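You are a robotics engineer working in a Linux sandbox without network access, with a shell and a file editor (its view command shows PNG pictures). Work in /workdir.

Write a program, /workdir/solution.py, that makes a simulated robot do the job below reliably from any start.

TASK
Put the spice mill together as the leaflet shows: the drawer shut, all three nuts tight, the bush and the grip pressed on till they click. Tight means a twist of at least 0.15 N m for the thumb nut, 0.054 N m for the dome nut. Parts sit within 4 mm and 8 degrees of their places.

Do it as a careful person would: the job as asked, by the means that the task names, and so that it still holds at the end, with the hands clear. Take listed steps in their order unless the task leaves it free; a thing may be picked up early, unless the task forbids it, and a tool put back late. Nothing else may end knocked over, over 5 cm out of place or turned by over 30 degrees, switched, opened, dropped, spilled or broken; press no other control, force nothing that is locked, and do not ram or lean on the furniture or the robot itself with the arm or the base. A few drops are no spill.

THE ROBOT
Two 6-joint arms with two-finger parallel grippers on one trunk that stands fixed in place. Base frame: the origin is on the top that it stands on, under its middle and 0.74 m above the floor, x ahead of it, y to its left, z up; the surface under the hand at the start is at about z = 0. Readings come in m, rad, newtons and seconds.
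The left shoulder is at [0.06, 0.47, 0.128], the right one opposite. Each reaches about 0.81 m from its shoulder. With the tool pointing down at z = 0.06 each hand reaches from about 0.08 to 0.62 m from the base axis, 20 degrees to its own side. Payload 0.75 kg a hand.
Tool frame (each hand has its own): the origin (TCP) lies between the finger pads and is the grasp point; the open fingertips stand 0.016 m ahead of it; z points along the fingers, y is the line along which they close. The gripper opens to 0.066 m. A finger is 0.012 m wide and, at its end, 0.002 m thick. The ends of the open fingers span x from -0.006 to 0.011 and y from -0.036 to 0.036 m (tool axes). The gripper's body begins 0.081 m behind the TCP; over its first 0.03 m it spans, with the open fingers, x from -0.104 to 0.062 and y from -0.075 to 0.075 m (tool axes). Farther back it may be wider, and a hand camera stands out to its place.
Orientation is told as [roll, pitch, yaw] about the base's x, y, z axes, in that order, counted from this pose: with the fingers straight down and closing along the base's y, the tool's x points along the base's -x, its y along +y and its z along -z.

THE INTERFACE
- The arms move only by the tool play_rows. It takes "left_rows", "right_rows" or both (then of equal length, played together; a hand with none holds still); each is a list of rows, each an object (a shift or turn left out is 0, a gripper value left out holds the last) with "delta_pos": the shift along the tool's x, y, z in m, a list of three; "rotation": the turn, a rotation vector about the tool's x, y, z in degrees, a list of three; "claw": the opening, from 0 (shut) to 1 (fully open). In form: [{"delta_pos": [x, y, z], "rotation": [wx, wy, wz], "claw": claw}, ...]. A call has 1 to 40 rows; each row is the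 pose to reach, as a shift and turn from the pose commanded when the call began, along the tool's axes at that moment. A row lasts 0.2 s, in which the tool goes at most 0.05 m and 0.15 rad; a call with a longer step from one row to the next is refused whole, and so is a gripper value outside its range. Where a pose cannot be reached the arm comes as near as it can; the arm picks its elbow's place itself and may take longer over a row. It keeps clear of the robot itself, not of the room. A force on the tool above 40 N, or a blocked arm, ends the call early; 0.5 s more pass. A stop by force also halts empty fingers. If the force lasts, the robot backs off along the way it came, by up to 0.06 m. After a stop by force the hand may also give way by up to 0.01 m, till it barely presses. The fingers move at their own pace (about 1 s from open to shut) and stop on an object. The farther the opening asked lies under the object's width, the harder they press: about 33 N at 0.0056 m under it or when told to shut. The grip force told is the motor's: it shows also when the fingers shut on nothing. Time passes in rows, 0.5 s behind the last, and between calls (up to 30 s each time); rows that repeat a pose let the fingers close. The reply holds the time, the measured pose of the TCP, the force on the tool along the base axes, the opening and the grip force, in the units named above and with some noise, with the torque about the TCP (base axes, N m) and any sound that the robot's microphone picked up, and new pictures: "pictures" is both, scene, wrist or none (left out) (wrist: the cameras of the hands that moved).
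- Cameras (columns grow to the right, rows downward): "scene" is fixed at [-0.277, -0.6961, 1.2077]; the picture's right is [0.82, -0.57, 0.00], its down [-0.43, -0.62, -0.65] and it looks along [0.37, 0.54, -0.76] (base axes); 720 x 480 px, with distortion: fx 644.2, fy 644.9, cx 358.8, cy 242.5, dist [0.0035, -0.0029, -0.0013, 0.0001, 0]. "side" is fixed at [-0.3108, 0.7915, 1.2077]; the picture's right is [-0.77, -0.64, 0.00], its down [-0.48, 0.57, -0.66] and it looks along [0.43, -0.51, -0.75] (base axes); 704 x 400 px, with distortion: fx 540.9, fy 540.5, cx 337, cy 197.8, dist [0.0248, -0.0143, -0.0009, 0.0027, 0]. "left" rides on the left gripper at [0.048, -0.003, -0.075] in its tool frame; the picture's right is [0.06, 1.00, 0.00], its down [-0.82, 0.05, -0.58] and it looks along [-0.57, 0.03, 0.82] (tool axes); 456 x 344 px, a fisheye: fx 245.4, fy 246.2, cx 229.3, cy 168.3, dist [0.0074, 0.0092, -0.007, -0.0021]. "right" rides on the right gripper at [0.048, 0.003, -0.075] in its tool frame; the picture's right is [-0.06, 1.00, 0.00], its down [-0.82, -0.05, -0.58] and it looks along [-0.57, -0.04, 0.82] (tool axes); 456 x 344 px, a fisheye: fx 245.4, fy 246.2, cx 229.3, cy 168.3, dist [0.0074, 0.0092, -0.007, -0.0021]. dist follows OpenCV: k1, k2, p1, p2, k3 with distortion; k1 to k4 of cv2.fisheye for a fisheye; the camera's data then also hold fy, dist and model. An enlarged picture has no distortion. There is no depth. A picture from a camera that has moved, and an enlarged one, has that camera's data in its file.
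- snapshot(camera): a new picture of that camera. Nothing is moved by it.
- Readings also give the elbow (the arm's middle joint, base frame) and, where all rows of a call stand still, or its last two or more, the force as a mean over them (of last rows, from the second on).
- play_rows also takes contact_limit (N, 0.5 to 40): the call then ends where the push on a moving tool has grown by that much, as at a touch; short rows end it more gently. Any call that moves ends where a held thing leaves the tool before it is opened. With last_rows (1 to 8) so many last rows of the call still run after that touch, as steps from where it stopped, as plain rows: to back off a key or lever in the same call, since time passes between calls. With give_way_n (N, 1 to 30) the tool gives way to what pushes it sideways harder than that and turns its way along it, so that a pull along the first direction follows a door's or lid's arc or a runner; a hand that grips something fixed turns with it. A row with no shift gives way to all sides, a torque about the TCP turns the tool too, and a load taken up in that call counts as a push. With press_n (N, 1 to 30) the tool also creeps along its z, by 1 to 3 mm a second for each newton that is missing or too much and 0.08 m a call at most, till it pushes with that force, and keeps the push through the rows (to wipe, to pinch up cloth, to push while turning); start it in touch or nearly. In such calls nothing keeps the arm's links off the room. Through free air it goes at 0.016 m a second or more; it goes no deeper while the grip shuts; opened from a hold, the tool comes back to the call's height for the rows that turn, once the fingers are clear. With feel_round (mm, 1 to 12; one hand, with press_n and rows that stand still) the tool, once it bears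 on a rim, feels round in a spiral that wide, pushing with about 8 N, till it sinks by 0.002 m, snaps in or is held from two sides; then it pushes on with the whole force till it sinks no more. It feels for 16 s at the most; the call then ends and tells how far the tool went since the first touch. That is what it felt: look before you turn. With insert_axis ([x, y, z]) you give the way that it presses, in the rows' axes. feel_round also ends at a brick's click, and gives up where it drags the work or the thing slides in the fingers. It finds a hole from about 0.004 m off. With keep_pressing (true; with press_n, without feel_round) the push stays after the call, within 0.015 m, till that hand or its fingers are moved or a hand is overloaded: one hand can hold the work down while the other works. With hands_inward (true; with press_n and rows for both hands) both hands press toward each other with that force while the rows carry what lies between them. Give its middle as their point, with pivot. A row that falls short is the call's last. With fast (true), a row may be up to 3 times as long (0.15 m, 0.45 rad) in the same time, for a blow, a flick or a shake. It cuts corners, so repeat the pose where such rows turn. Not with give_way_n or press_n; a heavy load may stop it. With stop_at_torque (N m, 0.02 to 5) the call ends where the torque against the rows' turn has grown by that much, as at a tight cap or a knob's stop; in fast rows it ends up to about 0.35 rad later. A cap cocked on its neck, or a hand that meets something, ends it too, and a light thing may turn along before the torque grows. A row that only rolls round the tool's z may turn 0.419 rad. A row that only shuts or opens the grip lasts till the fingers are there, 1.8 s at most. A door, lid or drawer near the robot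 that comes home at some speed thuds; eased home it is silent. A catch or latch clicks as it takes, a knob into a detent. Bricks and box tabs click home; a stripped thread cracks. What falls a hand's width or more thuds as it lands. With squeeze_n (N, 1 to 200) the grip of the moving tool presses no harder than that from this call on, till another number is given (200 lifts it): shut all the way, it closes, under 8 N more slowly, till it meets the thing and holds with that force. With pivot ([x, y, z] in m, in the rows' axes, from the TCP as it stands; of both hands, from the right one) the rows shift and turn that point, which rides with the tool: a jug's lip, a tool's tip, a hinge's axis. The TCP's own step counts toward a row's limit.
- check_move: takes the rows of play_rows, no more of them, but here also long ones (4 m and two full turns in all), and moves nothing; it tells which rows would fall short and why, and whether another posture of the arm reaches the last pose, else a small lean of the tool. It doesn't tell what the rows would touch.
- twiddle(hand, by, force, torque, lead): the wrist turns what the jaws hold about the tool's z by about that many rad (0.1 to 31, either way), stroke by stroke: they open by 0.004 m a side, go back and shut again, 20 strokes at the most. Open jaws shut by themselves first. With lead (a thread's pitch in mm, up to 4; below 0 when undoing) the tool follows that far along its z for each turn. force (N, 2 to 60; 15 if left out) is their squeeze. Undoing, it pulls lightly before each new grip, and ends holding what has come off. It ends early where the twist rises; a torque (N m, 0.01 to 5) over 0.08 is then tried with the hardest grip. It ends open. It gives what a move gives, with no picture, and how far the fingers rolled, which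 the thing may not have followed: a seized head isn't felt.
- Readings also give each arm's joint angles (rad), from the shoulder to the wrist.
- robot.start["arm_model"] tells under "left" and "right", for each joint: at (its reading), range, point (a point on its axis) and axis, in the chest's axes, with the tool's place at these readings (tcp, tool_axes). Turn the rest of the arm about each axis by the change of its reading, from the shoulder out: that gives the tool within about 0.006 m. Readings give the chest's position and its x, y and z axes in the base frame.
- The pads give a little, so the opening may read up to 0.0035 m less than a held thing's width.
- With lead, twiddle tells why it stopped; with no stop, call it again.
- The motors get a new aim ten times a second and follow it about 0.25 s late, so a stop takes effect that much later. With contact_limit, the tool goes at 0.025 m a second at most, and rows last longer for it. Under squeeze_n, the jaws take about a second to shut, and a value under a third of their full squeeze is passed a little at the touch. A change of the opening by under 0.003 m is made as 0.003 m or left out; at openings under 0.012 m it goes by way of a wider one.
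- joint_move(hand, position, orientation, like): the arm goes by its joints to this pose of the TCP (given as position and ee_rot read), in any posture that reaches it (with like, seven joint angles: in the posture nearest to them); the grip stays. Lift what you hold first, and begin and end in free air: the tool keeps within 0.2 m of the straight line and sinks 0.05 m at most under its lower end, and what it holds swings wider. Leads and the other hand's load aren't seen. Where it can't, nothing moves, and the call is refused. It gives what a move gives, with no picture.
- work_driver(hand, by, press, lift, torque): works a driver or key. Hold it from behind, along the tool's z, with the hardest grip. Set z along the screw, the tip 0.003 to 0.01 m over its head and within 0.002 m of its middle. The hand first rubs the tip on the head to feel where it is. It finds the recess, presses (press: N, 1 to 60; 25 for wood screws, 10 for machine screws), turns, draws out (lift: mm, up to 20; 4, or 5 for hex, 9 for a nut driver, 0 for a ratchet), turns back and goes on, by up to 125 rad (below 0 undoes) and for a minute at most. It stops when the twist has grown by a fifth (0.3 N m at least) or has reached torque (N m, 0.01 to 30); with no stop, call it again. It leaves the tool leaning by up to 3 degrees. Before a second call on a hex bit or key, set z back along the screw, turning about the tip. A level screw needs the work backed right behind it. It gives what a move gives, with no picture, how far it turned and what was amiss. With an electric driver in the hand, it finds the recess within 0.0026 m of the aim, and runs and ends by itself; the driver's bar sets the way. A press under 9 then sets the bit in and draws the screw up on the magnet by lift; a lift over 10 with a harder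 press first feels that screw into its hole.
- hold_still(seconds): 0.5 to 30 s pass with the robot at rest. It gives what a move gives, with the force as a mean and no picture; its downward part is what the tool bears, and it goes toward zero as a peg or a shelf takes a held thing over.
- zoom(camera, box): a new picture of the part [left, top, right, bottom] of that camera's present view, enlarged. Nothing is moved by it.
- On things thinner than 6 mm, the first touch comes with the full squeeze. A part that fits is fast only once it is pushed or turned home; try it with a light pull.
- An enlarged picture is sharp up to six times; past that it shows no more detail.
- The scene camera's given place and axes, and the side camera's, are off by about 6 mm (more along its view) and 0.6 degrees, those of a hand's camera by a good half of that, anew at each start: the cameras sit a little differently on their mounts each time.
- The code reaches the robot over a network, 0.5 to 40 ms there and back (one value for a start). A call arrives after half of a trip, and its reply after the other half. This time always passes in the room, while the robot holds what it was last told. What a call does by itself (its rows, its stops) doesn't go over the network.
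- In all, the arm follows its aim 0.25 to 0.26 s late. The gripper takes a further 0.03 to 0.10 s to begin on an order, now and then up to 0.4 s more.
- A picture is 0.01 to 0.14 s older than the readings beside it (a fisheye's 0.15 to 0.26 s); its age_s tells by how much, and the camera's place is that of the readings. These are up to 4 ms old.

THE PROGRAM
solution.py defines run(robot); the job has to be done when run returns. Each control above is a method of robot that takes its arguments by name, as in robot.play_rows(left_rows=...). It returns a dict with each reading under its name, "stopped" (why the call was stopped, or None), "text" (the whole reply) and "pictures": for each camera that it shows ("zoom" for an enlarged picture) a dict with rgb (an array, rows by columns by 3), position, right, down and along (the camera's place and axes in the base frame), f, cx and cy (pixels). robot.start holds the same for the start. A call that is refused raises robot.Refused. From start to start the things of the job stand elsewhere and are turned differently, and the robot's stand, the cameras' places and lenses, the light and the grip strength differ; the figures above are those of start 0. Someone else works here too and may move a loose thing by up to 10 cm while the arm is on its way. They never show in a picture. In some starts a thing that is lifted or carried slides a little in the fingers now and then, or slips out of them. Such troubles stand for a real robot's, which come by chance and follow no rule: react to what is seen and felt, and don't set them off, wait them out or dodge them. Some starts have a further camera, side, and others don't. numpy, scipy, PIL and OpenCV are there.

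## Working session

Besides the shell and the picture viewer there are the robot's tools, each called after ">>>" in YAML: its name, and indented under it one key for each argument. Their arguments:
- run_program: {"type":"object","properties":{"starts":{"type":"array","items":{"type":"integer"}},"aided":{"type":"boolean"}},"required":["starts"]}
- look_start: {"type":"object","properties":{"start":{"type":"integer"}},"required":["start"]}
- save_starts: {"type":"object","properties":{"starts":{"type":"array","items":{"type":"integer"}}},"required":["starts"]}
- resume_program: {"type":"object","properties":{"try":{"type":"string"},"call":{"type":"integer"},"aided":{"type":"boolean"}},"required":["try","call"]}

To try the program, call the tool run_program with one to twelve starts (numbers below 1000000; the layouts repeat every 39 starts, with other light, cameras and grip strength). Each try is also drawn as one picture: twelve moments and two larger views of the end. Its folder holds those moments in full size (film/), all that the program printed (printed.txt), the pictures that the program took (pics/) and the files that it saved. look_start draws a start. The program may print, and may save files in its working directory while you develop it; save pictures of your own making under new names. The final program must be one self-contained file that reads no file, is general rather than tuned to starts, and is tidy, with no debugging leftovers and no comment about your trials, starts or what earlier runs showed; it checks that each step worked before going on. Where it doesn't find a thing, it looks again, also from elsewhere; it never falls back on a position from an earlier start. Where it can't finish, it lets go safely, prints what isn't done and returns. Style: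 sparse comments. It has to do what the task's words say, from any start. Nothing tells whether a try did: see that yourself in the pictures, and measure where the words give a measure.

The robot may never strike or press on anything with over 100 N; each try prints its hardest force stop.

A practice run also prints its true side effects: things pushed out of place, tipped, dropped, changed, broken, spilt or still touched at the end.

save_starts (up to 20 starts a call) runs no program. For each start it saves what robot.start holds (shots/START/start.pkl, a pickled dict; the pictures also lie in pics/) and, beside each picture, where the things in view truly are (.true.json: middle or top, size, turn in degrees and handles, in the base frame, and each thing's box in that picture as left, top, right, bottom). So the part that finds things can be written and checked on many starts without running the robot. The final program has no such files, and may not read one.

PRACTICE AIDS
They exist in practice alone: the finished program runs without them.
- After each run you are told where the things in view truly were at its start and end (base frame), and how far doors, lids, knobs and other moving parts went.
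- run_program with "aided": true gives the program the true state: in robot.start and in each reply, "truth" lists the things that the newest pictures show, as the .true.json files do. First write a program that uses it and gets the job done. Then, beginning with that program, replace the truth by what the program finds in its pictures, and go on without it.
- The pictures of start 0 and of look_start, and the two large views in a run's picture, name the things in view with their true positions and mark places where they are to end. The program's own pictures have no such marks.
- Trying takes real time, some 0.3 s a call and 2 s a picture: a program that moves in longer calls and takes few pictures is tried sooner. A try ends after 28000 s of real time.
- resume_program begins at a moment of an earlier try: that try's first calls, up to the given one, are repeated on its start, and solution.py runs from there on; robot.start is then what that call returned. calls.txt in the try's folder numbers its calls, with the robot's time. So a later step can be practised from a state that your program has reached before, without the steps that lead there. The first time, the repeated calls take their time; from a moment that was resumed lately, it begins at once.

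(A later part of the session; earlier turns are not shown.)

>>> run_program:
  starts: [39,42,44,45,51,59,64,66,49,53,72,77]
  aided: true

```text
start 39: the program ran to its end; ended at 1870 s after 1299 calls; force stops 0; side effects: none; picture: runs/035_start39/film.png
truly, at the start (base frame, m): mill drawer middle [0.104, 0.1, 0.021], turned -91.0 degrees; grinding spindle middle [0.306, 0.481, 0.01], turned 40.0 degrees; grinding ring middle [0.201, -0.002, 0.01], turned -79.0 degrees; brass hopper middle [0.101, 0.286, 0.018], turned -2.0 degrees; mill bridge middle [0.378, 0.332, 0.006], turned 153.0 degrees; spacer middle [0.274, -0.114, 0.006], turned -139.0 degrees; notched collar middle [0.211, -0.126, 0.005], turned 119.0 degrees; mill crank middle [0.392, -0.149, 0.012], turned 67.0 degrees; thumb nut middle [0.44, -0.027, 0.007], turned 46.0 degrees; thumb nut middle [0.44, -0.36, 0.007], turned -18.0 degrees; nylon bush middle [0.197, -0.062, 0.009], turned 127.0 degrees; dome nut middle [0.237, -0.208, 0.01], turned -45.0 degrees; crank grip middle [0.329, -0.413, 0.013], turned -1.0 degrees; spindle block middle [0.445, 0.2, 0.011], turned -90.0 degrees
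truly, at the end (base frame, m): mill drawer middle [0.313, 0.001, 0.033], turned -90.0 degrees; grinding spindle middle [0.335, 0.0, 0.125], turned -48.0 degrees; grinding ring middle [0.335, -0.001, 0.097], turned 176.0 degrees; brass hopper middle [0.335, 0.0, 0.112], turned -165.0 degrees; mill bridge middle [0.335, 0.0, 0.137], turned 90.0 degrees; spacer middle [0.336, 0.0, 0.158], turned -172.0 degrees; notched collar middle [0.336, 0.001, 0.168], turned 117.0 degrees; mill crank middle [0.365, 0.027, 0.18], turned 42.0 degrees; thumb nut middle [0.335, 0.062, 0.147], turned -33.0 degrees; thumb nut middle [0.335, -0.062, 0.147], turned 156.0 degrees; nylon bush middle [0.335, 0.0, 0.144], turned 152.0 degrees; dome nut middle [0.336, 0.001, 0.199], turned 24.0 degrees; crank grip middle [0.329, -0.413, 0.013], turned -1.0 degrees; spindle block middle [0.445, 0.2, 0.011], turned -90.0 degrees

start 42: the program ran to its end; ended at 1521 s after 1062 calls; force stops 0; side effects: none; picture: runs/035_start42/film.png
truly, at the start (base frame, m): mill drawer middle [0.164, 0.177, 0.021], turned -137.0 degrees; grinding spindle middle [0.444, -0.021, 0.01], turned -32.0 degrees; grinding ring middle [0.245, 0.306, 0.01], turned -11.0 degrees; brass hopper middle [0.346, 0.197, 0.018], turned 5.0 degrees; mill bridge middle [0.466, 0.344, 0.006], turned -64.0 degrees; spacer middle [0.426, -0.35, 0.006], turned 101.0 degrees; notched collar middle [0.218, 0.037, 0.005], turned 96.0 degrees; mill crank middle [0.489, 0.095, 0.012], turned -98.0 degrees; thumb nut middle [0.27, -0.418, 0.007], turned -121.0 degrees; thumb nut middle [0.356, -0.216, 0.007], turned 102.0 degrees; nylon bush middle [0.15, 0.03, 0.009], turned 56.0 degrees; dome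 nut middle [0.296, -0.234, 0.01], turned -37.0 degrees; crank grip middle [0.47, -0.043, 0.013], turned 118.0 degrees; spindle block middle [0.445, 0.2, 0.011], turned -90.0 degrees; leaflet middle [0.656, 0.076, 0.133], turned -88.0 degrees
truly, at the end (base frame, m): mill drawer middle [0.313, 0.001, 0.033], turned -90.0 degrees; grinding spindle middle [0.336, 0.0, 0.125], turned 180.0 degrees; grinding ring middle [0.335, 0.0, 0.097], turned 33.0 degrees; brass hopper middle [0.336, 0.0, 0.112], turned 135.0 degrees; mill bridge middle [0.336, -0.001, 0.137], turned -90.0 degrees; spacer middle [0.335, -0.001, 0.157], turned 41.0 degrees; notched collar middle [0.336, -0.001, 0.167], turned 119.0 degrees; mill crank middle [0.336, -0.04, 0.181], turned -91.0 degrees; thumb nut middle [0.335, -0.062, 0.147], turned 67.0 degrees; thumb nut middle [0.335, 0.062, 0.147], turned -164.0 degrees; nylon bush middle [0.336, -0.001, 0.143], turned 36.0 degrees; dome nut middle [0.336, -0.001, 0.193], turned -130.0 degrees; crank grip middle [0.336, -0.082, 0.193], turned -151.0 degrees; spindle block middle [0.445, 0.2, 0.011], turned -90.0 degrees

start 44: the program ran to its end; ended at 1250 s after 967 calls; force stops 0; side effects: none; picture: runs/035_start44/film.png
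truly, at the start (base frame, m): mill drawer middle [0.204, 0.21, 0.021], turned 27.0 degrees; grinding spindle middle [0.307, 0.281, 0.01], turned 14.0 degrees; grinding ring middle [0.137, 0.323, 0.01], turned 172.0 degrees; brass hopper middle [0.022, 0.121, 0.018], turned 101.0 degrees; mill bridge middle [0.273, 0.414, 0.006], turned 3.0 degrees; spacer middle [0.234, -0.075, 0.006], turned -71.0 degrees; notched collar middle [0.317, -0.124, 0.005], turned -177.0 degrees; mill crank middle [0.407, -0.04, 0.012], turned 6.0 degrees; thumb nut middle [0.183, -0.21, 0.007], turned 17.0 degrees; thumb nut middle [0.251, -0.161, 0.007], turned 81.0 degrees; nylon bush middle [0.432, -0.109, 0.009], turned -98.0 degrees; dome nut middle [0.323, -0.397, 0.01], turned 146.0 degrees; crank grip middle [0.348, -0.178, 0.013], turned -169.0 degrees; spindle block middle [0.395, 0.25, 0.011], turned -90.0 degrees; leaflet middle [0.616, -0.028, 0.133], turned -82.0 degrees
truly, at the end (base frame, m): mill drawer middle [0.263, 0.051, 0.033], turned -90.0 degrees; grinding spindle middle [0.285, 0.05, 0.125], turned 135.0 degrees; grinding ring middle [0.137, 0.323, 0.01], turned 172.0 degrees; brass hopper middle [0.022, 0.121, 0.018], turned 101.0 degrees; mill bridge middle [0.273, 0.414, 0.006], turned 3.0 degrees; spacer middle [0.234, -0.075, 0.006], turned -71.0 degrees; notched collar middle [0.317, -0.124, 0.005], turned -177.0 degrees; mill crank middle [0.407, -0.04, 0.012], turned 6.0 degrees; thumb nut middle [0.183, -0.21, 0.007], turned 17.0 degrees; thumb nut middle [0.251, -0.161, 0.007], turned 81.0 degrees; nylon bush middle [0.432, -0.109, 0.009], turned -98.0 degrees; dome nut middle [0.323, -0.397, 0.01], turned 146.0 degrees; crank grip middle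 [0.348, -0.178, 0.013], turned -169.0 degrees; spindle block middle [0.395, 0.25, 0.011], turned -90.0 degrees

start 45: the program ran to its end; ended at 1269 s after 915 calls; force stops 0; side effects: none; picture: runs/035_start45/film.png
truly, at the start (base frame, m): mill drawer middle [0.172, 0.019, 0.021], turned 135.0 degrees; grinding spindle middle [0.303, 0.516, 0.016], turned -54.0 degrees; grinding ring middle [0.426, 0.396, 0.01], turned -21.0 degrees; brass hopper middle [0.121, 0.226, 0.018], turned -175.0 degrees; mill bridge middle [0.263, 0.486, 0.006], turned -55.0 degrees; spacer middle [0.107, -0.089, 0.006], turned 23.0 degrees; notched collar middle [0.471, -0.01, 0.005], turned -162.0 degrees; mill crank middle [0.206, -0.277, 0.012], turned 177.0 degrees; thumb nut middle [0.456, -0.107, 0.007], turned 0.0 degrees; thumb nut middle [0.182, -0.101, 0.007], turned 30.0 degrees; nylon bush middle [0.158, -0.193, 0.009], turned 3.0 degrees; dome nut middle [0.259, -0.127, 0.01], turned -26.0 degrees; crank grip middle [0.265, -0.178, 0.013], turned -164.0 degrees; spindle block middle [0.445, 0.2, 0.011], turned -90.0 degrees; leaflet middle [0.667, 0.103, 0.133], turned -102.0 degrees
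truly, at the end (base frame, m): mill drawer middle [0.313, -0.001, 0.033], turned -90.0 degrees; grinding spindle middle [0.336, 0.0, 0.125], turned 0.0 degrees; grinding ring middle [0.335, 0.0, 0.097], turned 10.0 degrees; brass hopper middle [0.336, -0.001, 0.112], turned 17.0 degrees; mill bridge middle [0.336, 0.0, 0.137], turned 90.0 degrees; spacer middle [0.336, -0.001, 0.157], turned 59.0 degrees; notched collar middle [0.336, -0.001, 0.167], turned 169.0 degrees; mill crank middle [0.336, -0.04, 0.181], turned -90.0 degrees; thumb nut middle [0.335, 0.062, 0.147], turned 74.0 degrees; thumb nut middle [0.335, -0.062, 0.147], turned -150.0 degrees; nylon bush middle [0.336, -0.001, 0.143], turned -97.0 degrees; dome nut middle [0.336, -0.001, 0.193], turned -98.0 degrees; crank grip middle [0.336, -0.082, 0.193], turned -50.0 degrees; spindle block middle [0.445, 0.2, 0.011], turned -90.0 degrees

start 51: the program ran to its end; ended at 1226 s after 870 calls; force stops 0; side effects: none; picture: runs/035_start51/film.png
truly, at the start (base frame, m): mill drawer middle [0.165, -0.127, 0.021], turned -145.0 degrees; grinding spindle middle [0.371, 0.305, 0.01], turned -174.0 degrees; grinding ring middle [0.213, 0.097, 0.01], turned -172.0 degrees; brass hopper middle [0.462, 0.113, 0.018], turned -79.0 degrees; mill bridge middle [0.085, 0.122, 0.006], turned 127.0 degrees; spacer middle [0.14, -0.275, 0.006], turned -59.0 degrees; notched collar middle [0.29, -0.362, 0.005], turned 145.0 degrees; mill crank middle [0.478, -0.15, 0.012], turned 84.0 degrees; thumb nut middle [0.274, -0.538, 0.007], turned 118.0 degrees; thumb nut middle [0.426, -0.192, 0.007], turned -23.0 degrees; nylon bush middle [0.354, -0.479, 0.009], turned -103.0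 degrees; dome nut middle [0.465, -0.4, 0.01], turned 8.0 degrees; crank grip middle [0.22, -0.42, 0.013], turned 55.0 degrees
truly, at the end (base frame, m): mill drawer middle [0.313, -0.199, 0.033], turned -90.0 degrees; grinding spindle middle [0.336, -0.199, 0.125], turned -90.0 degrees; grinding ring middle [0.335, -0.199, 0.097], turned 124.0 degrees; brass hopper middle [0.337, -0.199, 0.112], turned -107.0 degrees; mill bridge middle [0.336, -0.199, 0.137], turned 90.0 degrees; spacer middle [0.336, -0.199, 0.157], turned -99.0 degrees; notched collar middle [0.336, -0.199, 0.167], turned 125.0 degrees; mill crank middle [0.336, -0.238, 0.182], turned -91.0 degrees; thumb nut middle [0.335, -0.262, 0.147], turned -81.0 degrees; thumb nut middle [0.335, -0.138, 0.147], turned 10.0 degrees; nylon bush middle [0.336, -0.199, 0.143], turned -80.0 degrees; dome nut middle [0.336, -0.199, 0.193], turned 38.0 degrees; crank grip middle [0.335, -0.28, 0.194], turned -36.0 degrees

start 59: the program ran to its end; ended at 1791 s after 1311 calls; force stops 0; side effects: none; picture: runs/035_start59/film.png
truly, at the start (base frame, m): mill drawer middle [0.305, 0.356, 0.021], turned 104.0 degrees; grinding spindle middle [0.288, 0.259, 0.01], turned 88.0 degrees; grinding ring middle [0.163, 0.271, 0.01], turned 172.0 degrees; brass hopper middle [0.26, 0.517, 0.018], turned 146.0 degrees; mill bridge middle [0.433, 0.57, 0.006], turned -108.0 degrees; spacer middle [0.157, 0.062, 0.006], turned 37.0 degrees; notched collar middle [0.189, 0.154, 0.005], turned 56.0 degrees; mill crank middle [0.269, -0.252, 0.012], turned -177.0 degrees; thumb nut middle [0.447, 0.088, 0.007], turned 4.0 degrees; thumb nut middle [0.207, -0.01, 0.007], turned 15.0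 degrees; nylon bush middle [0.369, 0.042, 0.009], turned -172.0 degrees; dome nut middle [0.102, -0.15, 0.01], turned 107.0 degrees; crank grip middle [0.372, -0.167, 0.013], turned -13.0 degrees; spindle block middle [0.445, 0.35, 0.011], turned -90.0 degrees; leaflet middle [0.675, 0.166, 0.133], turned -84.0 degrees
truly, at the end (base frame, m): mill drawer middle [0.312, 0.149, 0.033], turned -90.0 degrees; grinding spindle middle [0.335, 0.15, 0.125], turned -46.0 degrees; grinding ring middle [0.163, 0.271, 0.01], turned 172.0 degrees; brass hopper middle [0.26, 0.517, 0.018], turned 146.0 degrees; mill bridge middle [0.433, 0.57, 0.006], turned -108.0 degrees; spacer middle [0.157, 0.062, 0.006], turned 37.0 degrees; notched collar middle [0.189, 0.154, 0.005], turned 56.0 degrees; mill crank middle [0.269, -0.252, 0.012], turned -177.0 degrees; thumb nut middle [0.447, 0.088, 0.007], turned 4.0 degrees; thumb nut middle [0.207, -0.01, 0.007], turned 15.0 degrees; nylon bush middle [0.369, 0.042, 0.009], turned -172.0 degrees; dome nut middle [0.102, -0.15, 0.01], turned 107.0 degrees; crank grip middle [0.372, -0.167, 0.013], turned -13.0 degrees; split peas jar middle [0.715, 0.8, 0.09], turned -85.0 degrees

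start 64: the program ran to its end; ended at 1585 s after 1135 calls; force stops 0; side effects: none; picture: runs/035_start64/film.png
truly, at the start (base frame, m): mill drawer middle [0.246, 0.181, 0.021], turned -1.0 degrees; grinding spindle middle [0.062, 0.184, 0.01], turned 5.0 degrees; grinding ring middle [0.095, 0.001, 0.01], turned 176.0 degrees; brass hopper middle [0.238, 0.34, 0.018], turned 65.0 degrees; mill bridge middle [0.007, 0.216, 0.006], turned 89.0 degrees; spacer middle [0.175, -0.129, 0.006], turned 5.0 degrees; notched collar middle [0.233, -0.378, 0.005], turned -109.0 degrees; mill crank middle [0.118, -0.227, 0.012], turned 138.0 degrees; thumb nut middle [0.125, 0.069, 0.007], turned -9.0 degrees; thumb nut middle [0.313, -0.218, 0.007], turned 172.0 degrees; nylon bush middle [0.238, -0.28, 0.009], turned 19.0 degrees; dome nut middle [0.418, -0.205, 0.01], turned 142.0 degrees; crank grip middle [0.374, -0.126, 0.013], turned 91.0 degrees; spindle block middle [0.345, 0.2, 0.011], turned -90.0 degrees; leaflet middle [0.578, -0.054, 0.133], turned -92.0 degrees
truly, at the end (base frame, m): mill drawer middle [0.213, 0.0, 0.033], turned -90.0 degrees; grinding spindle middle [0.235, -0.001, 0.125], turned -87.0 degrees; grinding ring middle [0.235, 0.001, 0.097], turned 111.0 degrees; brass hopper middle [0.234, 0.001, 0.112], turned -138.0 degrees; mill bridge middle [0.235, -0.001, 0.137], turned 90.0 degrees; notched collar middle [0.235, -0.002, 0.167], turned -64.0 degrees; mill crank middle [0.235, -0.041, 0.181], turned -90.0 degrees; thumb nut middle [0.235, 0.062, 0.147], turned 40.0 degrees; thumb nut middle [0.235, -0.062, 0.147], turned 4.0 degrees; nylon bush middle [0.235, -0.001, 0.143], turned 50.0 degrees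; dome nut middle [0.235, -0.002, 0.193], turned 155.0 degrees; crank grip middle [0.235, -0.083, 0.193], turned -25.0 degrees; spindle block middle [0.345, 0.2, 0.011], turned -90.0 degrees; split peas jar middle [0.615, 0.65, 0.09], turned -85.0 degrees; oregano jar middle [0.625, -0.56, 0.046], turned -76.0 degrees

start 66: the program ran to its end; ended at 1501 s after 1040 calls; force stops 0; side effects: none; picture: runs/035_start66/film.png
truly, at the start (base frame, m): mill drawer middle [0.097, -0.169, 0.021], turned -170.0 degrees; grinding spindle middle [0.555, 0.085, 0.01], turned -112.0 degrees; grinding ring middle [0.162, 0.012, 0.01], turned -107.0 degrees; brass hopper middle [0.439, 0.194, 0.018], turned -17.0 degrees; mill bridge middle [0.302, 0.051, 0.006], turned 41.0 degrees; spacer middle [0.275, -0.314, 0.006], turned -8.0 degrees; notched collar middle [0.417, -0.38, 0.005], turned 84.0 degrees; mill crank middle [0.283, -0.499, 0.012], turned 127.0 degrees; thumb nut middle [0.227, -0.184, 0.007], turned 179.0 degrees; thumb nut middle [0.408, -0.084, 0.007], turned -156.0 degrees; nylon bush middle [0.356, -0.332, 0.009], turned 102.0 degrees; dome nut middle [0.07, -0.284, 0.01], turned -144.0 degrees; crank grip middle [0.238, -0.385, 0.013], turned -23.0 degrees; leaflet middle [0.663, -0.298, 0.133], turned -103.0 degrees
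truly, at the end (base frame, m): mill drawer middle [0.313, -0.201, 0.033], turned -90.0 degrees; grinding spindle middle [0.336, -0.2, 0.125], turned 177.0 degrees; grinding ring middle [0.336, -0.2, 0.097], turned -61.0 degrees; brass hopper middle [0.337, -0.199, 0.112], turned -165.0 degrees; mill bridge middle [0.336, -0.2, 0.137], turned 90.0 degrees; spacer middle [0.336, -0.199, 0.157], turned -71.0 degrees; notched collar middle [0.337, -0.2, 0.167], turned 105.0 degrees; mill crank middle [0.335, -0.239, 0.182], turned -92.0 degrees; thumb nut middle [0.335, -0.262, 0.147], turned 29.0 degrees; thumb nut middle [0.335, -0.138, 0.147], turned -40.0 degrees; nylon bush middle [0.336, -0.2, 0.143], turned 98.0 degrees; dome nut middle [0.337, -0.2, 0.193], turned 118.0 degrees; crank grip middle [0.334, -0.281, 0.194], turned -34.0 degrees

start 49: the program ran to its end; ended at 1555 s after 1136 calls; force stops 0; side effects: none; picture: runs/035_start49/film.png
truly, at the start (base frame, m): mill drawer middle [0.188, 0.028, 0.021], turned 81.0 degrees; grinding spindle middle [0.414, 0.07, 0.01], turned 177.0 degrees; grinding ring middle [0.196, 0.146, 0.01], turned -60.0 degrees; brass hopper middle [0.287, 0.445, 0.018], turned -89.0 degrees; mill bridge middle [0.309, 0.564, 0.006], turned -157.0 degrees; spacer middle [0.164, -0.295, 0.006], turned -3.0 degrees; notched collar middle [0.311, -0.322, 0.005], turned 26.0 degrees; mill crank middle [0.424, -0.106, 0.012], turned -44.0 degrees; thumb nut middle [0.347, -0.047, 0.007], turned 73.0 degrees; thumb nut middle [0.196, -0.105, 0.007], turned -71.0 degrees; nylon bush middle [0.464, 0.104, 0.009], turned 110.0 degrees; dome nut middle [0.353, -0.186, 0.01], turned 119.0 degrees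; crank grip middle [0.414, -0.191, 0.013], turned -153.0 degrees; spindle block middle [0.445, 0.3, 0.011], turned -90.0 degrees; leaflet middle [0.659, 0.145, 0.133], turned -97.0 degrees
truly, at the end (base frame, m): mill drawer middle [0.313, 0.099, 0.033], turned -90.0 degrees; grinding spindle middle [0.336, 0.1, 0.125], turned -90.0 degrees; grinding ring middle [0.335, 0.101, 0.097], turned -150.0 degrees; brass hopper middle [0.336, 0.1, 0.112], turned 48.0 degrees; mill bridge middle [0.336, 0.1, 0.137], turned 90.0 degrees; spacer middle [0.336, 0.1, 0.157], turned -108.0 degrees; notched collar middle [0.336, 0.1, 0.167], turned -17.0 degrees; mill crank middle [0.336, 0.061, 0.181], turned -90.0 degrees; thumb nut middle [0.335, 0.162, 0.147], turned -153.0 degrees; thumb nut middle [0.335, 0.038, 0.147], turned 155.0 degrees; nylon bush middle [0.336, 0.1, 0.143], turned 72.0 degrees; dome nut middle [0.337, 0.1, 0.193], turned 163.0 degrees; crank grip middle [0.336, 0.019, 0.194], turned -52.0 degrees; spindle block middle [0.445, 0.3, 0.011], turned -90.0 degrees

start 53: the program ran to its end; ended at 1246 s after 885 calls; force stops 0; side effects: none; picture: runs/035_start53/film.png
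truly, at the start (base frame, m): mill drawer middle [0.166, 0.2, 0.021], turned -75.0 degrees; grinding spindle middle [0.31, 0.246, 0.01], turned 32.0 degrees; grinding ring middle [0.171, 0.319, 0.01], turned 88.0 degrees; brass hopper middle [0.361, 0.412, 0.018], turned 81.0 degrees; mill bridge middle [0.404, 0.55, 0.006], turned -29.0 degrees; spacer middle [0.248, -0.323, 0.006], turned 105.0 degrees; notched collar middle [0.241, -0.219, 0.005], turned -86.0 degrees; mill crank middle [0.398, -0.176, 0.012], turned -110.0 degrees; thumb nut middle [0.178, 0.073, 0.007], turned -164.0 degrees; thumb nut middle [0.296, -0.086, 0.007], turned -11.0 degrees; nylon bush middle [0.4, 0.081, 0.009], turned -155.0 degrees; dome nut middle [0.199, -0.296, 0.01], turned -27.0 degrees; crank grip middle [0.137, -0.28, 0.013], turned -10.0 degrees; spindle block middle [0.395, 0.25, 0.011], turned -90.0 degrees; leaflet middle [0.583, -0.046, 0.133], turned -84.0 degrees
truly, at the end (base frame, m): mill drawer middle [0.263, 0.051, 0.033], turned -90.0 degrees; grinding spindle middle [0.285, 0.049, 0.125], turned 0.0 degrees; grinding ring middle [0.285, 0.049, 0.097], turned 163.0 degrees; brass hopper middle [0.285, 0.048, 0.112], turned -141.0 degrees; mill bridge middle [0.285, 0.049, 0.137], turned -90.0 degrees; spacer middle [0.285, 0.049, 0.157], turned 45.0 degrees; notched collar middle [0.286, 0.048, 0.167], turned -3.0 degrees; mill crank middle [0.286, 0.009, 0.181], turned -90.0 degrees; thumb nut middle [0.285, 0.112, 0.147], turned -25.0 degrees; thumb nut middle [0.285, -0.012, 0.147], turned 110.0 degrees; nylon bush middle [0.285, 0.049, 0.143], turned -135.0 degrees; dome nut middle [0.286, 0.048, 0.193], turned -74.0 degrees; crank grip middle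 [0.286, -0.032, 0.193], turned 162.0 degrees; spindle block middle [0.395, 0.25, 0.011], turned -90.0 degrees

start 72: the program ran to its end; ended at 1313 s after 970 calls; force stops 0; side effects: none; picture: runs/035_start72/film.png
truly, at the start (base frame, m): mill drawer middle [0.196, -0.008, 0.021], turned 102.0 degrees; grinding spindle middle [0.495, 0.184, 0.01], turned -141.0 degrees; grinding ring middle [0.243, 0.527, 0.01], turned 95.0 degrees; brass hopper middle [0.355, 0.501, 0.018], turned -64.0 degrees; mill bridge middle [0.196, 0.389, 0.006], turned -123.0 degrees; spacer middle [0.287, -0.119, 0.006], turned -114.0 degrees; notched collar middle [0.187, -0.32, 0.005], turned -45.0 degrees; mill crank middle [0.341, -0.2, 0.012], turned 105.0 degrees; thumb nut middle [0.215, 0.148, 0.007], turned 129.0 degrees; thumb nut middle [0.13, -0.253, 0.007], turned -114.0 degrees; nylon bush middle [0.447, -0.061, 0.009], turned -105.0 degrees; dome nut middle [0.47, 0.085, 0.01], turned -44.0 degrees; crank grip middle [0.426, -0.156, 0.013], turned 49.0 degrees; spindle block middle [0.445, 0.3, 0.011], turned -90.0 degrees; leaflet middle [0.677, 0.054, 0.133], turned -99.0 degrees
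truly, at the end (base frame, m): mill drawer middle [0.312, 0.099, 0.033], turned -90.0 degrees; grinding spindle middle [0.335, 0.1, 0.125], turned 89.0 degrees; grinding ring middle [0.335, 0.101, 0.097], turned -84.0 degrees; brass hopper middle [0.335, 0.1, 0.112], turned 69.0 degrees; mill bridge middle [0.335, 0.1, 0.137], turned -90.0 degrees; notched collar middle [0.335, 0.099, 0.167], turned 40.0 degrees; mill crank middle [0.335, 0.06, 0.181], turned -90.0 degrees; thumb nut middle [0.335, 0.162, 0.147], turned -176.0 degrees; thumb nut middle [0.335, 0.038, 0.147], turned -28.0 degrees; nylon bush middle [0.335, 0.1, 0.143], turned -163.0 degrees; dome nut middle [0.335, 0.099, 0.193], turned -10.0 degrees; crank grip middle [0.334, 0.019, 0.193], turned -61.0 degrees; spindle block middle [0.445, 0.3, 0.011], turned -90.0 degrees

start 77: the program ran to its end; ended at 1575 s after 1128 calls; force stops 0; side effects: none; picture: runs/035_start77/film.png
truly, at the start (base frame, m): mill drawer middle [0.319, 0.318, 0.021], turned -89.0 degrees; grinding spindle middle [0.331, -0.077, 0.01], turned 129.0 degrees; grinding ring middle [0.219, 0.208, 0.01], turned -170.0 degrees; brass hopper middle [0.489, 0.071, 0.018], turned -178.0 degrees; mill bridge middle [0.558, 0.424, 0.006], turned 120.0 degrees; spacer middle [0.349, -0.293, 0.006], turned 35.0 degrees; notched collar middle [0.299, -0.194, 0.005], turned -110.0 degrees; mill crank middle [0.163, 0.097, 0.012], turned -2.0 degrees; thumb nut middle [0.487, -0.086, 0.007], turned -68.0 degrees; thumb nut middle [0.367, -0.349, 0.007], turned -114.0 degrees; nylon bush middle [0.18, -0.035, 0.009], turned -167.0 degrees; dome nut middle [0.185, -0.139, 0.01], turned 152.0 degrees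; crank grip middle [0.091, 0.026, 0.013], turned 120.0 degrees; spindle block middle [0.445, 0.3, 0.011], turned -90.0 degrees; leaflet middle [0.676, 0.055, 0.133], turned -92.0 degrees
truly, at the end (base frame, m): mill drawer middle [0.313, 0.099, 0.033], turned -90.0 degrees; grinding spindle middle [0.335, 0.099, 0.125], turned 90.0 degrees; grinding ring middle [0.336, 0.099, 0.097], turned 87.0 degrees; brass hopper middle [0.336, 0.098, 0.112], turned -164.0 degrees; mill bridge middle [0.335, 0.099, 0.137], turned 90.0 degrees; spacer middle [0.335, 0.099, 0.157], turned -7.0 degrees; notched collar middle [0.335, 0.098, 0.167], turned -126.0 degrees; mill crank middle [0.335, 0.058, 0.181], turned -90.0 degrees; thumb nut middle [0.335, 0.162, 0.147], turned -117.0 degrees; thumb nut middle [0.335, 0.038, 0.147], turned -48.0 degrees; nylon bush middle [0.335, 0.099, 0.143], turned -153.0 degrees; dome nut middle [0.335, 0.098, 0.193], turned -176.0 degrees; crank grip middle [0.334, 0.017, 0.192], turned -148.0 degrees; spindle block middle [0.445, 0.3, 0.011], turned -90.0 degrees
```

```bash
cd /workdir; for d in runs/035_*; do echo "--- $d $(tail -1 $d/trace.txt | cut -c1-60)"; grep -E 'TROUBLE|Unfinished:|hold\?\?|fallen|tight after|heard: (p|t|c)' $d/trace.txt | sed 's/  */ /g' | cut -c1-100 | head -14; done
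```

```text
--- runs/035_start39 
480 tight after 5.31 stopped in row 8 (left hand): the torque grew by the amount asked; the commande
554 tight after 5.29 stopped in row 6 (right hand): the torque grew by the amount asked; the command
779 TROUBLE the dome nut does not catch its thread
868 TROUBLE the dome nut does not catch its thread
873 heard: pop
sol.Unfinished: the dome nut was not found
--- runs/035_start42 1062 == end DONE t 1520.70
293 TROUBLE the spindle slipped out of the fingers
566 tight after 5.15 stopped in row 4 (left hand): the torque grew by the amount asked; the commande
641 tight after 5.29 stopped in row 12 (right hand): the torque grew by the amount asked; the comman
871 TROUBLE the dome nut does not catch its thread
943 tight after 2.47 stopped in row 13 (right hand): the torque grew by the amount asked; the comman
989 tight after 6.57 stopped in row 7 (right hand): the torque grew by the amount asked; the command
1046 heard: pop, snap
--- runs/035_start44 
289 fallen? 0.12 0.20 49.96
289 TROUBLE the spindle has fallen over
sol.Unfinished: the spindle was not found
--- runs/035_start45 915 == end DONE t 1269.20
483 tight after 5.22 stopped in row 7 (left hand): the torque grew by the amount asked; the commande
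558 tight after 5.25 stopped in row 6 (right hand): the torque grew by the amount asked; the command
807 tight after 4.11 stopped in row 9 (right hand): the torque grew by the amount asked; the command
838 tight after 6.05 stopped in row 7 (right hand): the torque grew by the amount asked; the command
--- runs/035_start49 1136 == end DONE t 1554.80
544 heard: thud
545 TROUBLE the bridge slipped out of the fingers
686 tight after 5.25 stopped in row 4 (left hand): the torque grew by the amount asked; the commande
766 tight after 6.05 stopped in row 5 (left hand): the torque grew by the amount asked; the commande
1052 tight after 5.51 stopped in row 6 (left hand): the torque grew by the amount asked; the command
--- runs/035_start51 870 == end DONE t 1226.30
337 hold?? 0.18 0.20 [-2. 0.64 1.08 3.52 3.13 0.1 ]
358 hold?? 0.17 0.26 [-0.39 0.35 0.13 0.49 2.67 -1.47]
371 hold?? 0.18 0.25 [-0.6 0.19 0.36 0.86 3.38 1.06]
501 tight after 5.19 stopped in row 5 (right hand): the torque grew by the amount asked; the command
558 tight after 5.29 stopped in row 7 (right hand): the torque grew by the amount asked; the command
782 tight after 5.97 stopped in row 18 (right hand): the torque grew by the amount asked; the comman
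--- runs/035_start53 885 == end DONE t 1245.60
483 tight after 5.27 stopped in row 5 (left hand): the torque grew by the amount asked; the commande
540 tight after 5.29 stopped in row 13 (right hand): the torque grew by the amount asked; the comman
801 tight after 5.38 stopped in row 5 (left hand): the torque grew by the amount asked; the commande
852 heard: pop
--- runs/035_start59 
540 fallen? 0.15 0.22 70.71
540 TROUBLE the spindle has fallen over
sol.Unfinished: the spindle was not found
--- runs/035_start64 1135 == end DONE t 1585.10
249 TROUBLE the left arm was stopped: out of reach
280 TROUBLE the left arm was stopped: out of reach
318 TROUBLE the left arm was stopped: out of reach
663 tight after 5.16 stopped in row 4 (left hand): the torque grew by the amount asked; the commande
718 tight after 5.28 stopped in row 13 (right hand): the torque grew by the amount asked; the comman
970 tight after 6.03 stopped in row 10 (right hand): the torque grew by the amount asked; the comman
998 TROUBLE the crank is not to be seen
1030 TROUBLE the crank has turned
1081 heard: pop
--- runs/035_start66 1040 == end DONE t 1500.80
289 TROUBLE the spindle slipped out of the fingers
465 TROUBLE the bridge slipped out of the fingers
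525 TROUBLE the thumb nut slipped out of the fingers
588 tight after 5.25 stopped in row 10 (right hand): the torque grew by the amount asked; the comman
647 tight after 5.17 stopped in row 6 (right hand): the torque grew by the amount asked; the command
785 heard: thud
786 TROUBLE the crank slipped out of the fingers
845 TROUBLE the crank slipped out of the fingers
944 heard: pop
968 tight after 5.50 stopped in row 13 (right hand): the torque grew by the amount asked; the comman
--- runs/035_start72 970 == end DONE t 1313.20
400 TROUBLE the fingers missed the bridge
507 tight after 5.18 stopped in row 11 (left hand): the torque grew by the amount asked; the command
597 tight after 5.19 stopped in row 6 (left hand): the torque grew by the amount asked; the commande
882 tight after 5.65 stopped in row 6 (left hand): the torque grew by the amount asked; the commande
945 heard: pop
--- runs/035_start77 1128 == end DONE t 1574.70
217 TROUBLE the drawer slipped out of the fingers
571 tight after 5.24 stopped in row 4 (left hand): the torque grew by the amount asked; the commande
662 tight after 5.32 stopped in row 12 (left hand): the torque grew by the amount asked; the command
813 TROUBLE the collar does not go home
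843 TROUBLE the collar slipped out of the fingers
865 heard: thud
866 TROUBLE the collar slipped out of the fingers
1045 tight after 5.58 stopped in row 13 (left hand): the torque grew by the amount asked; the comman
1111 heard: pop
```

```bash
cd /workdir; for s in 44 59; do awk '$1>=270' runs/035_start$s/trace.txt | grep -B6 -m1 'fallen' | cut -c1-150; done; grep -h -A3 'TRUE grinding spindle' runs/035_*/trace.txt | grep ' tip ' | cut -c1-60; python3 ov.py 035_start44 | tr ')' '\n' | grep -E '\(2[89]' | tr '\n' ' '; tail -12 ov.py
```

```text
274   settle True 5 [ 0.73 -0.41  0.31] -> [-0.05 -0.06  1.69 -0.35 -0.34 -0.09]
277   feed 3 left -2.08 [ -0.55   0.2  -10.08  -0.04  -0.12   0.1 ] F [ 0.4 -0.5  0.7]
279   feed 2 left 6.89 [-0.87  0.29  1.89  0.11  0.35 -0.07] F [-3.  -1.4  9. ]
284   TRUE grinding spindle [ -0.   0. 125.] 135.00 0 [0.057, 0.194] 
284        mine [ -0.27  -1.5  126.29]
287   tip 0.12 [ -0.76  -1.64 192.9 ] 0 [45.0]
289   fallen? 0.12 0.20 49.96
526   settle True 9 [ 0.61 -2.15  0.7 ] -> [-0.34  0.15  0.54 -0.4  -0.06  0.34]
528   feed 2 left -0.46 [ 0.17 -0.28 -8.46  0.37 -0.12 -0.4 ] F [-0.5  0.5  0.5]
530   feed 2 left 6.20 [-0.19  0.11  1.2  -0.2   0.33 -0.1 ] F [ 1.4  2.6 10.7]
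535   TRUE grinding spindle [ -0.  -0. 125.] -46.00 0 [0.057, 0.194] 
535        mine [  1.97   0.87 125.71]
538   tip 0.15 [-10.45  11.62 191.99] 0 [44.0]
540   fallen? 0.15 0.22 70.71
282   tip 0.29 [  0.03  -0.87 192.86] 0 [60.0]
344   tip 0.24 [  0.28   0.62 193.01] 0 [60.0]
287   tip 0.12 [ -0.76  -1.64 192.9 ] 0 [45.0]
292   tip 0.29 [  0.91  -0.84 193.01] 0 [20.0]
443   tip 0.21 [  2.4   -2.89 192.98] 0 [13.0]
279   tip 0.29 [  1.02  -0.6  193.01] 0 [61.0]
312   tip 0.21 [  2.13  -3.41 192.95] 0 [29.0]
538   tip 0.15 [-10.45  11.62 191.99] 0 [44.0]
472   tip 0.28 [  0.25   0.57 193.02] 0 [61.0]
344   tip 0.30 [  0.38  -0.29 193.01] 0 [59.0]
316   tip 0.25 [  1.03  -0.51 193.02] 0 [60.0]
355   tip 0.35 [ -1.99   3.41 192.94] 0 [59.0]
, (284, 0.0 , (287, 0.12 , (289, 0.2 , (299, 0.25     return im
def show(spec,scale=1):
    r,ns=spec.split(':'); F=fits(r); out=[]
    for n in map(int,ns.split(',')):
        fs=[f for k,f in F.items() if k[0]==n]
        im=draw(fs[0][0],[f[1:4] for f in fs],scale); cv2.putText(im,'%s:%d %s'%(r[-7:],n,' '.join('%.2f'%f[4] for f in fs)),(4,16),0,0.5,(255,0,0),1); out.append(im)
    return out
if __name__=='__main__':
    if ':' not in sys.argv[1]: print([(k[0],round(float(f[4]),2)) for k,f in fits(sys.argv[1]).items()])
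    else:
        sc=float(os.environ.get('S',0.8)); ims=[i for s in sys.argv[1:] for i in show(s,sc)]
        mont(ims,'v/a.png',int(os.environ.get('C',4)),1,False)
```

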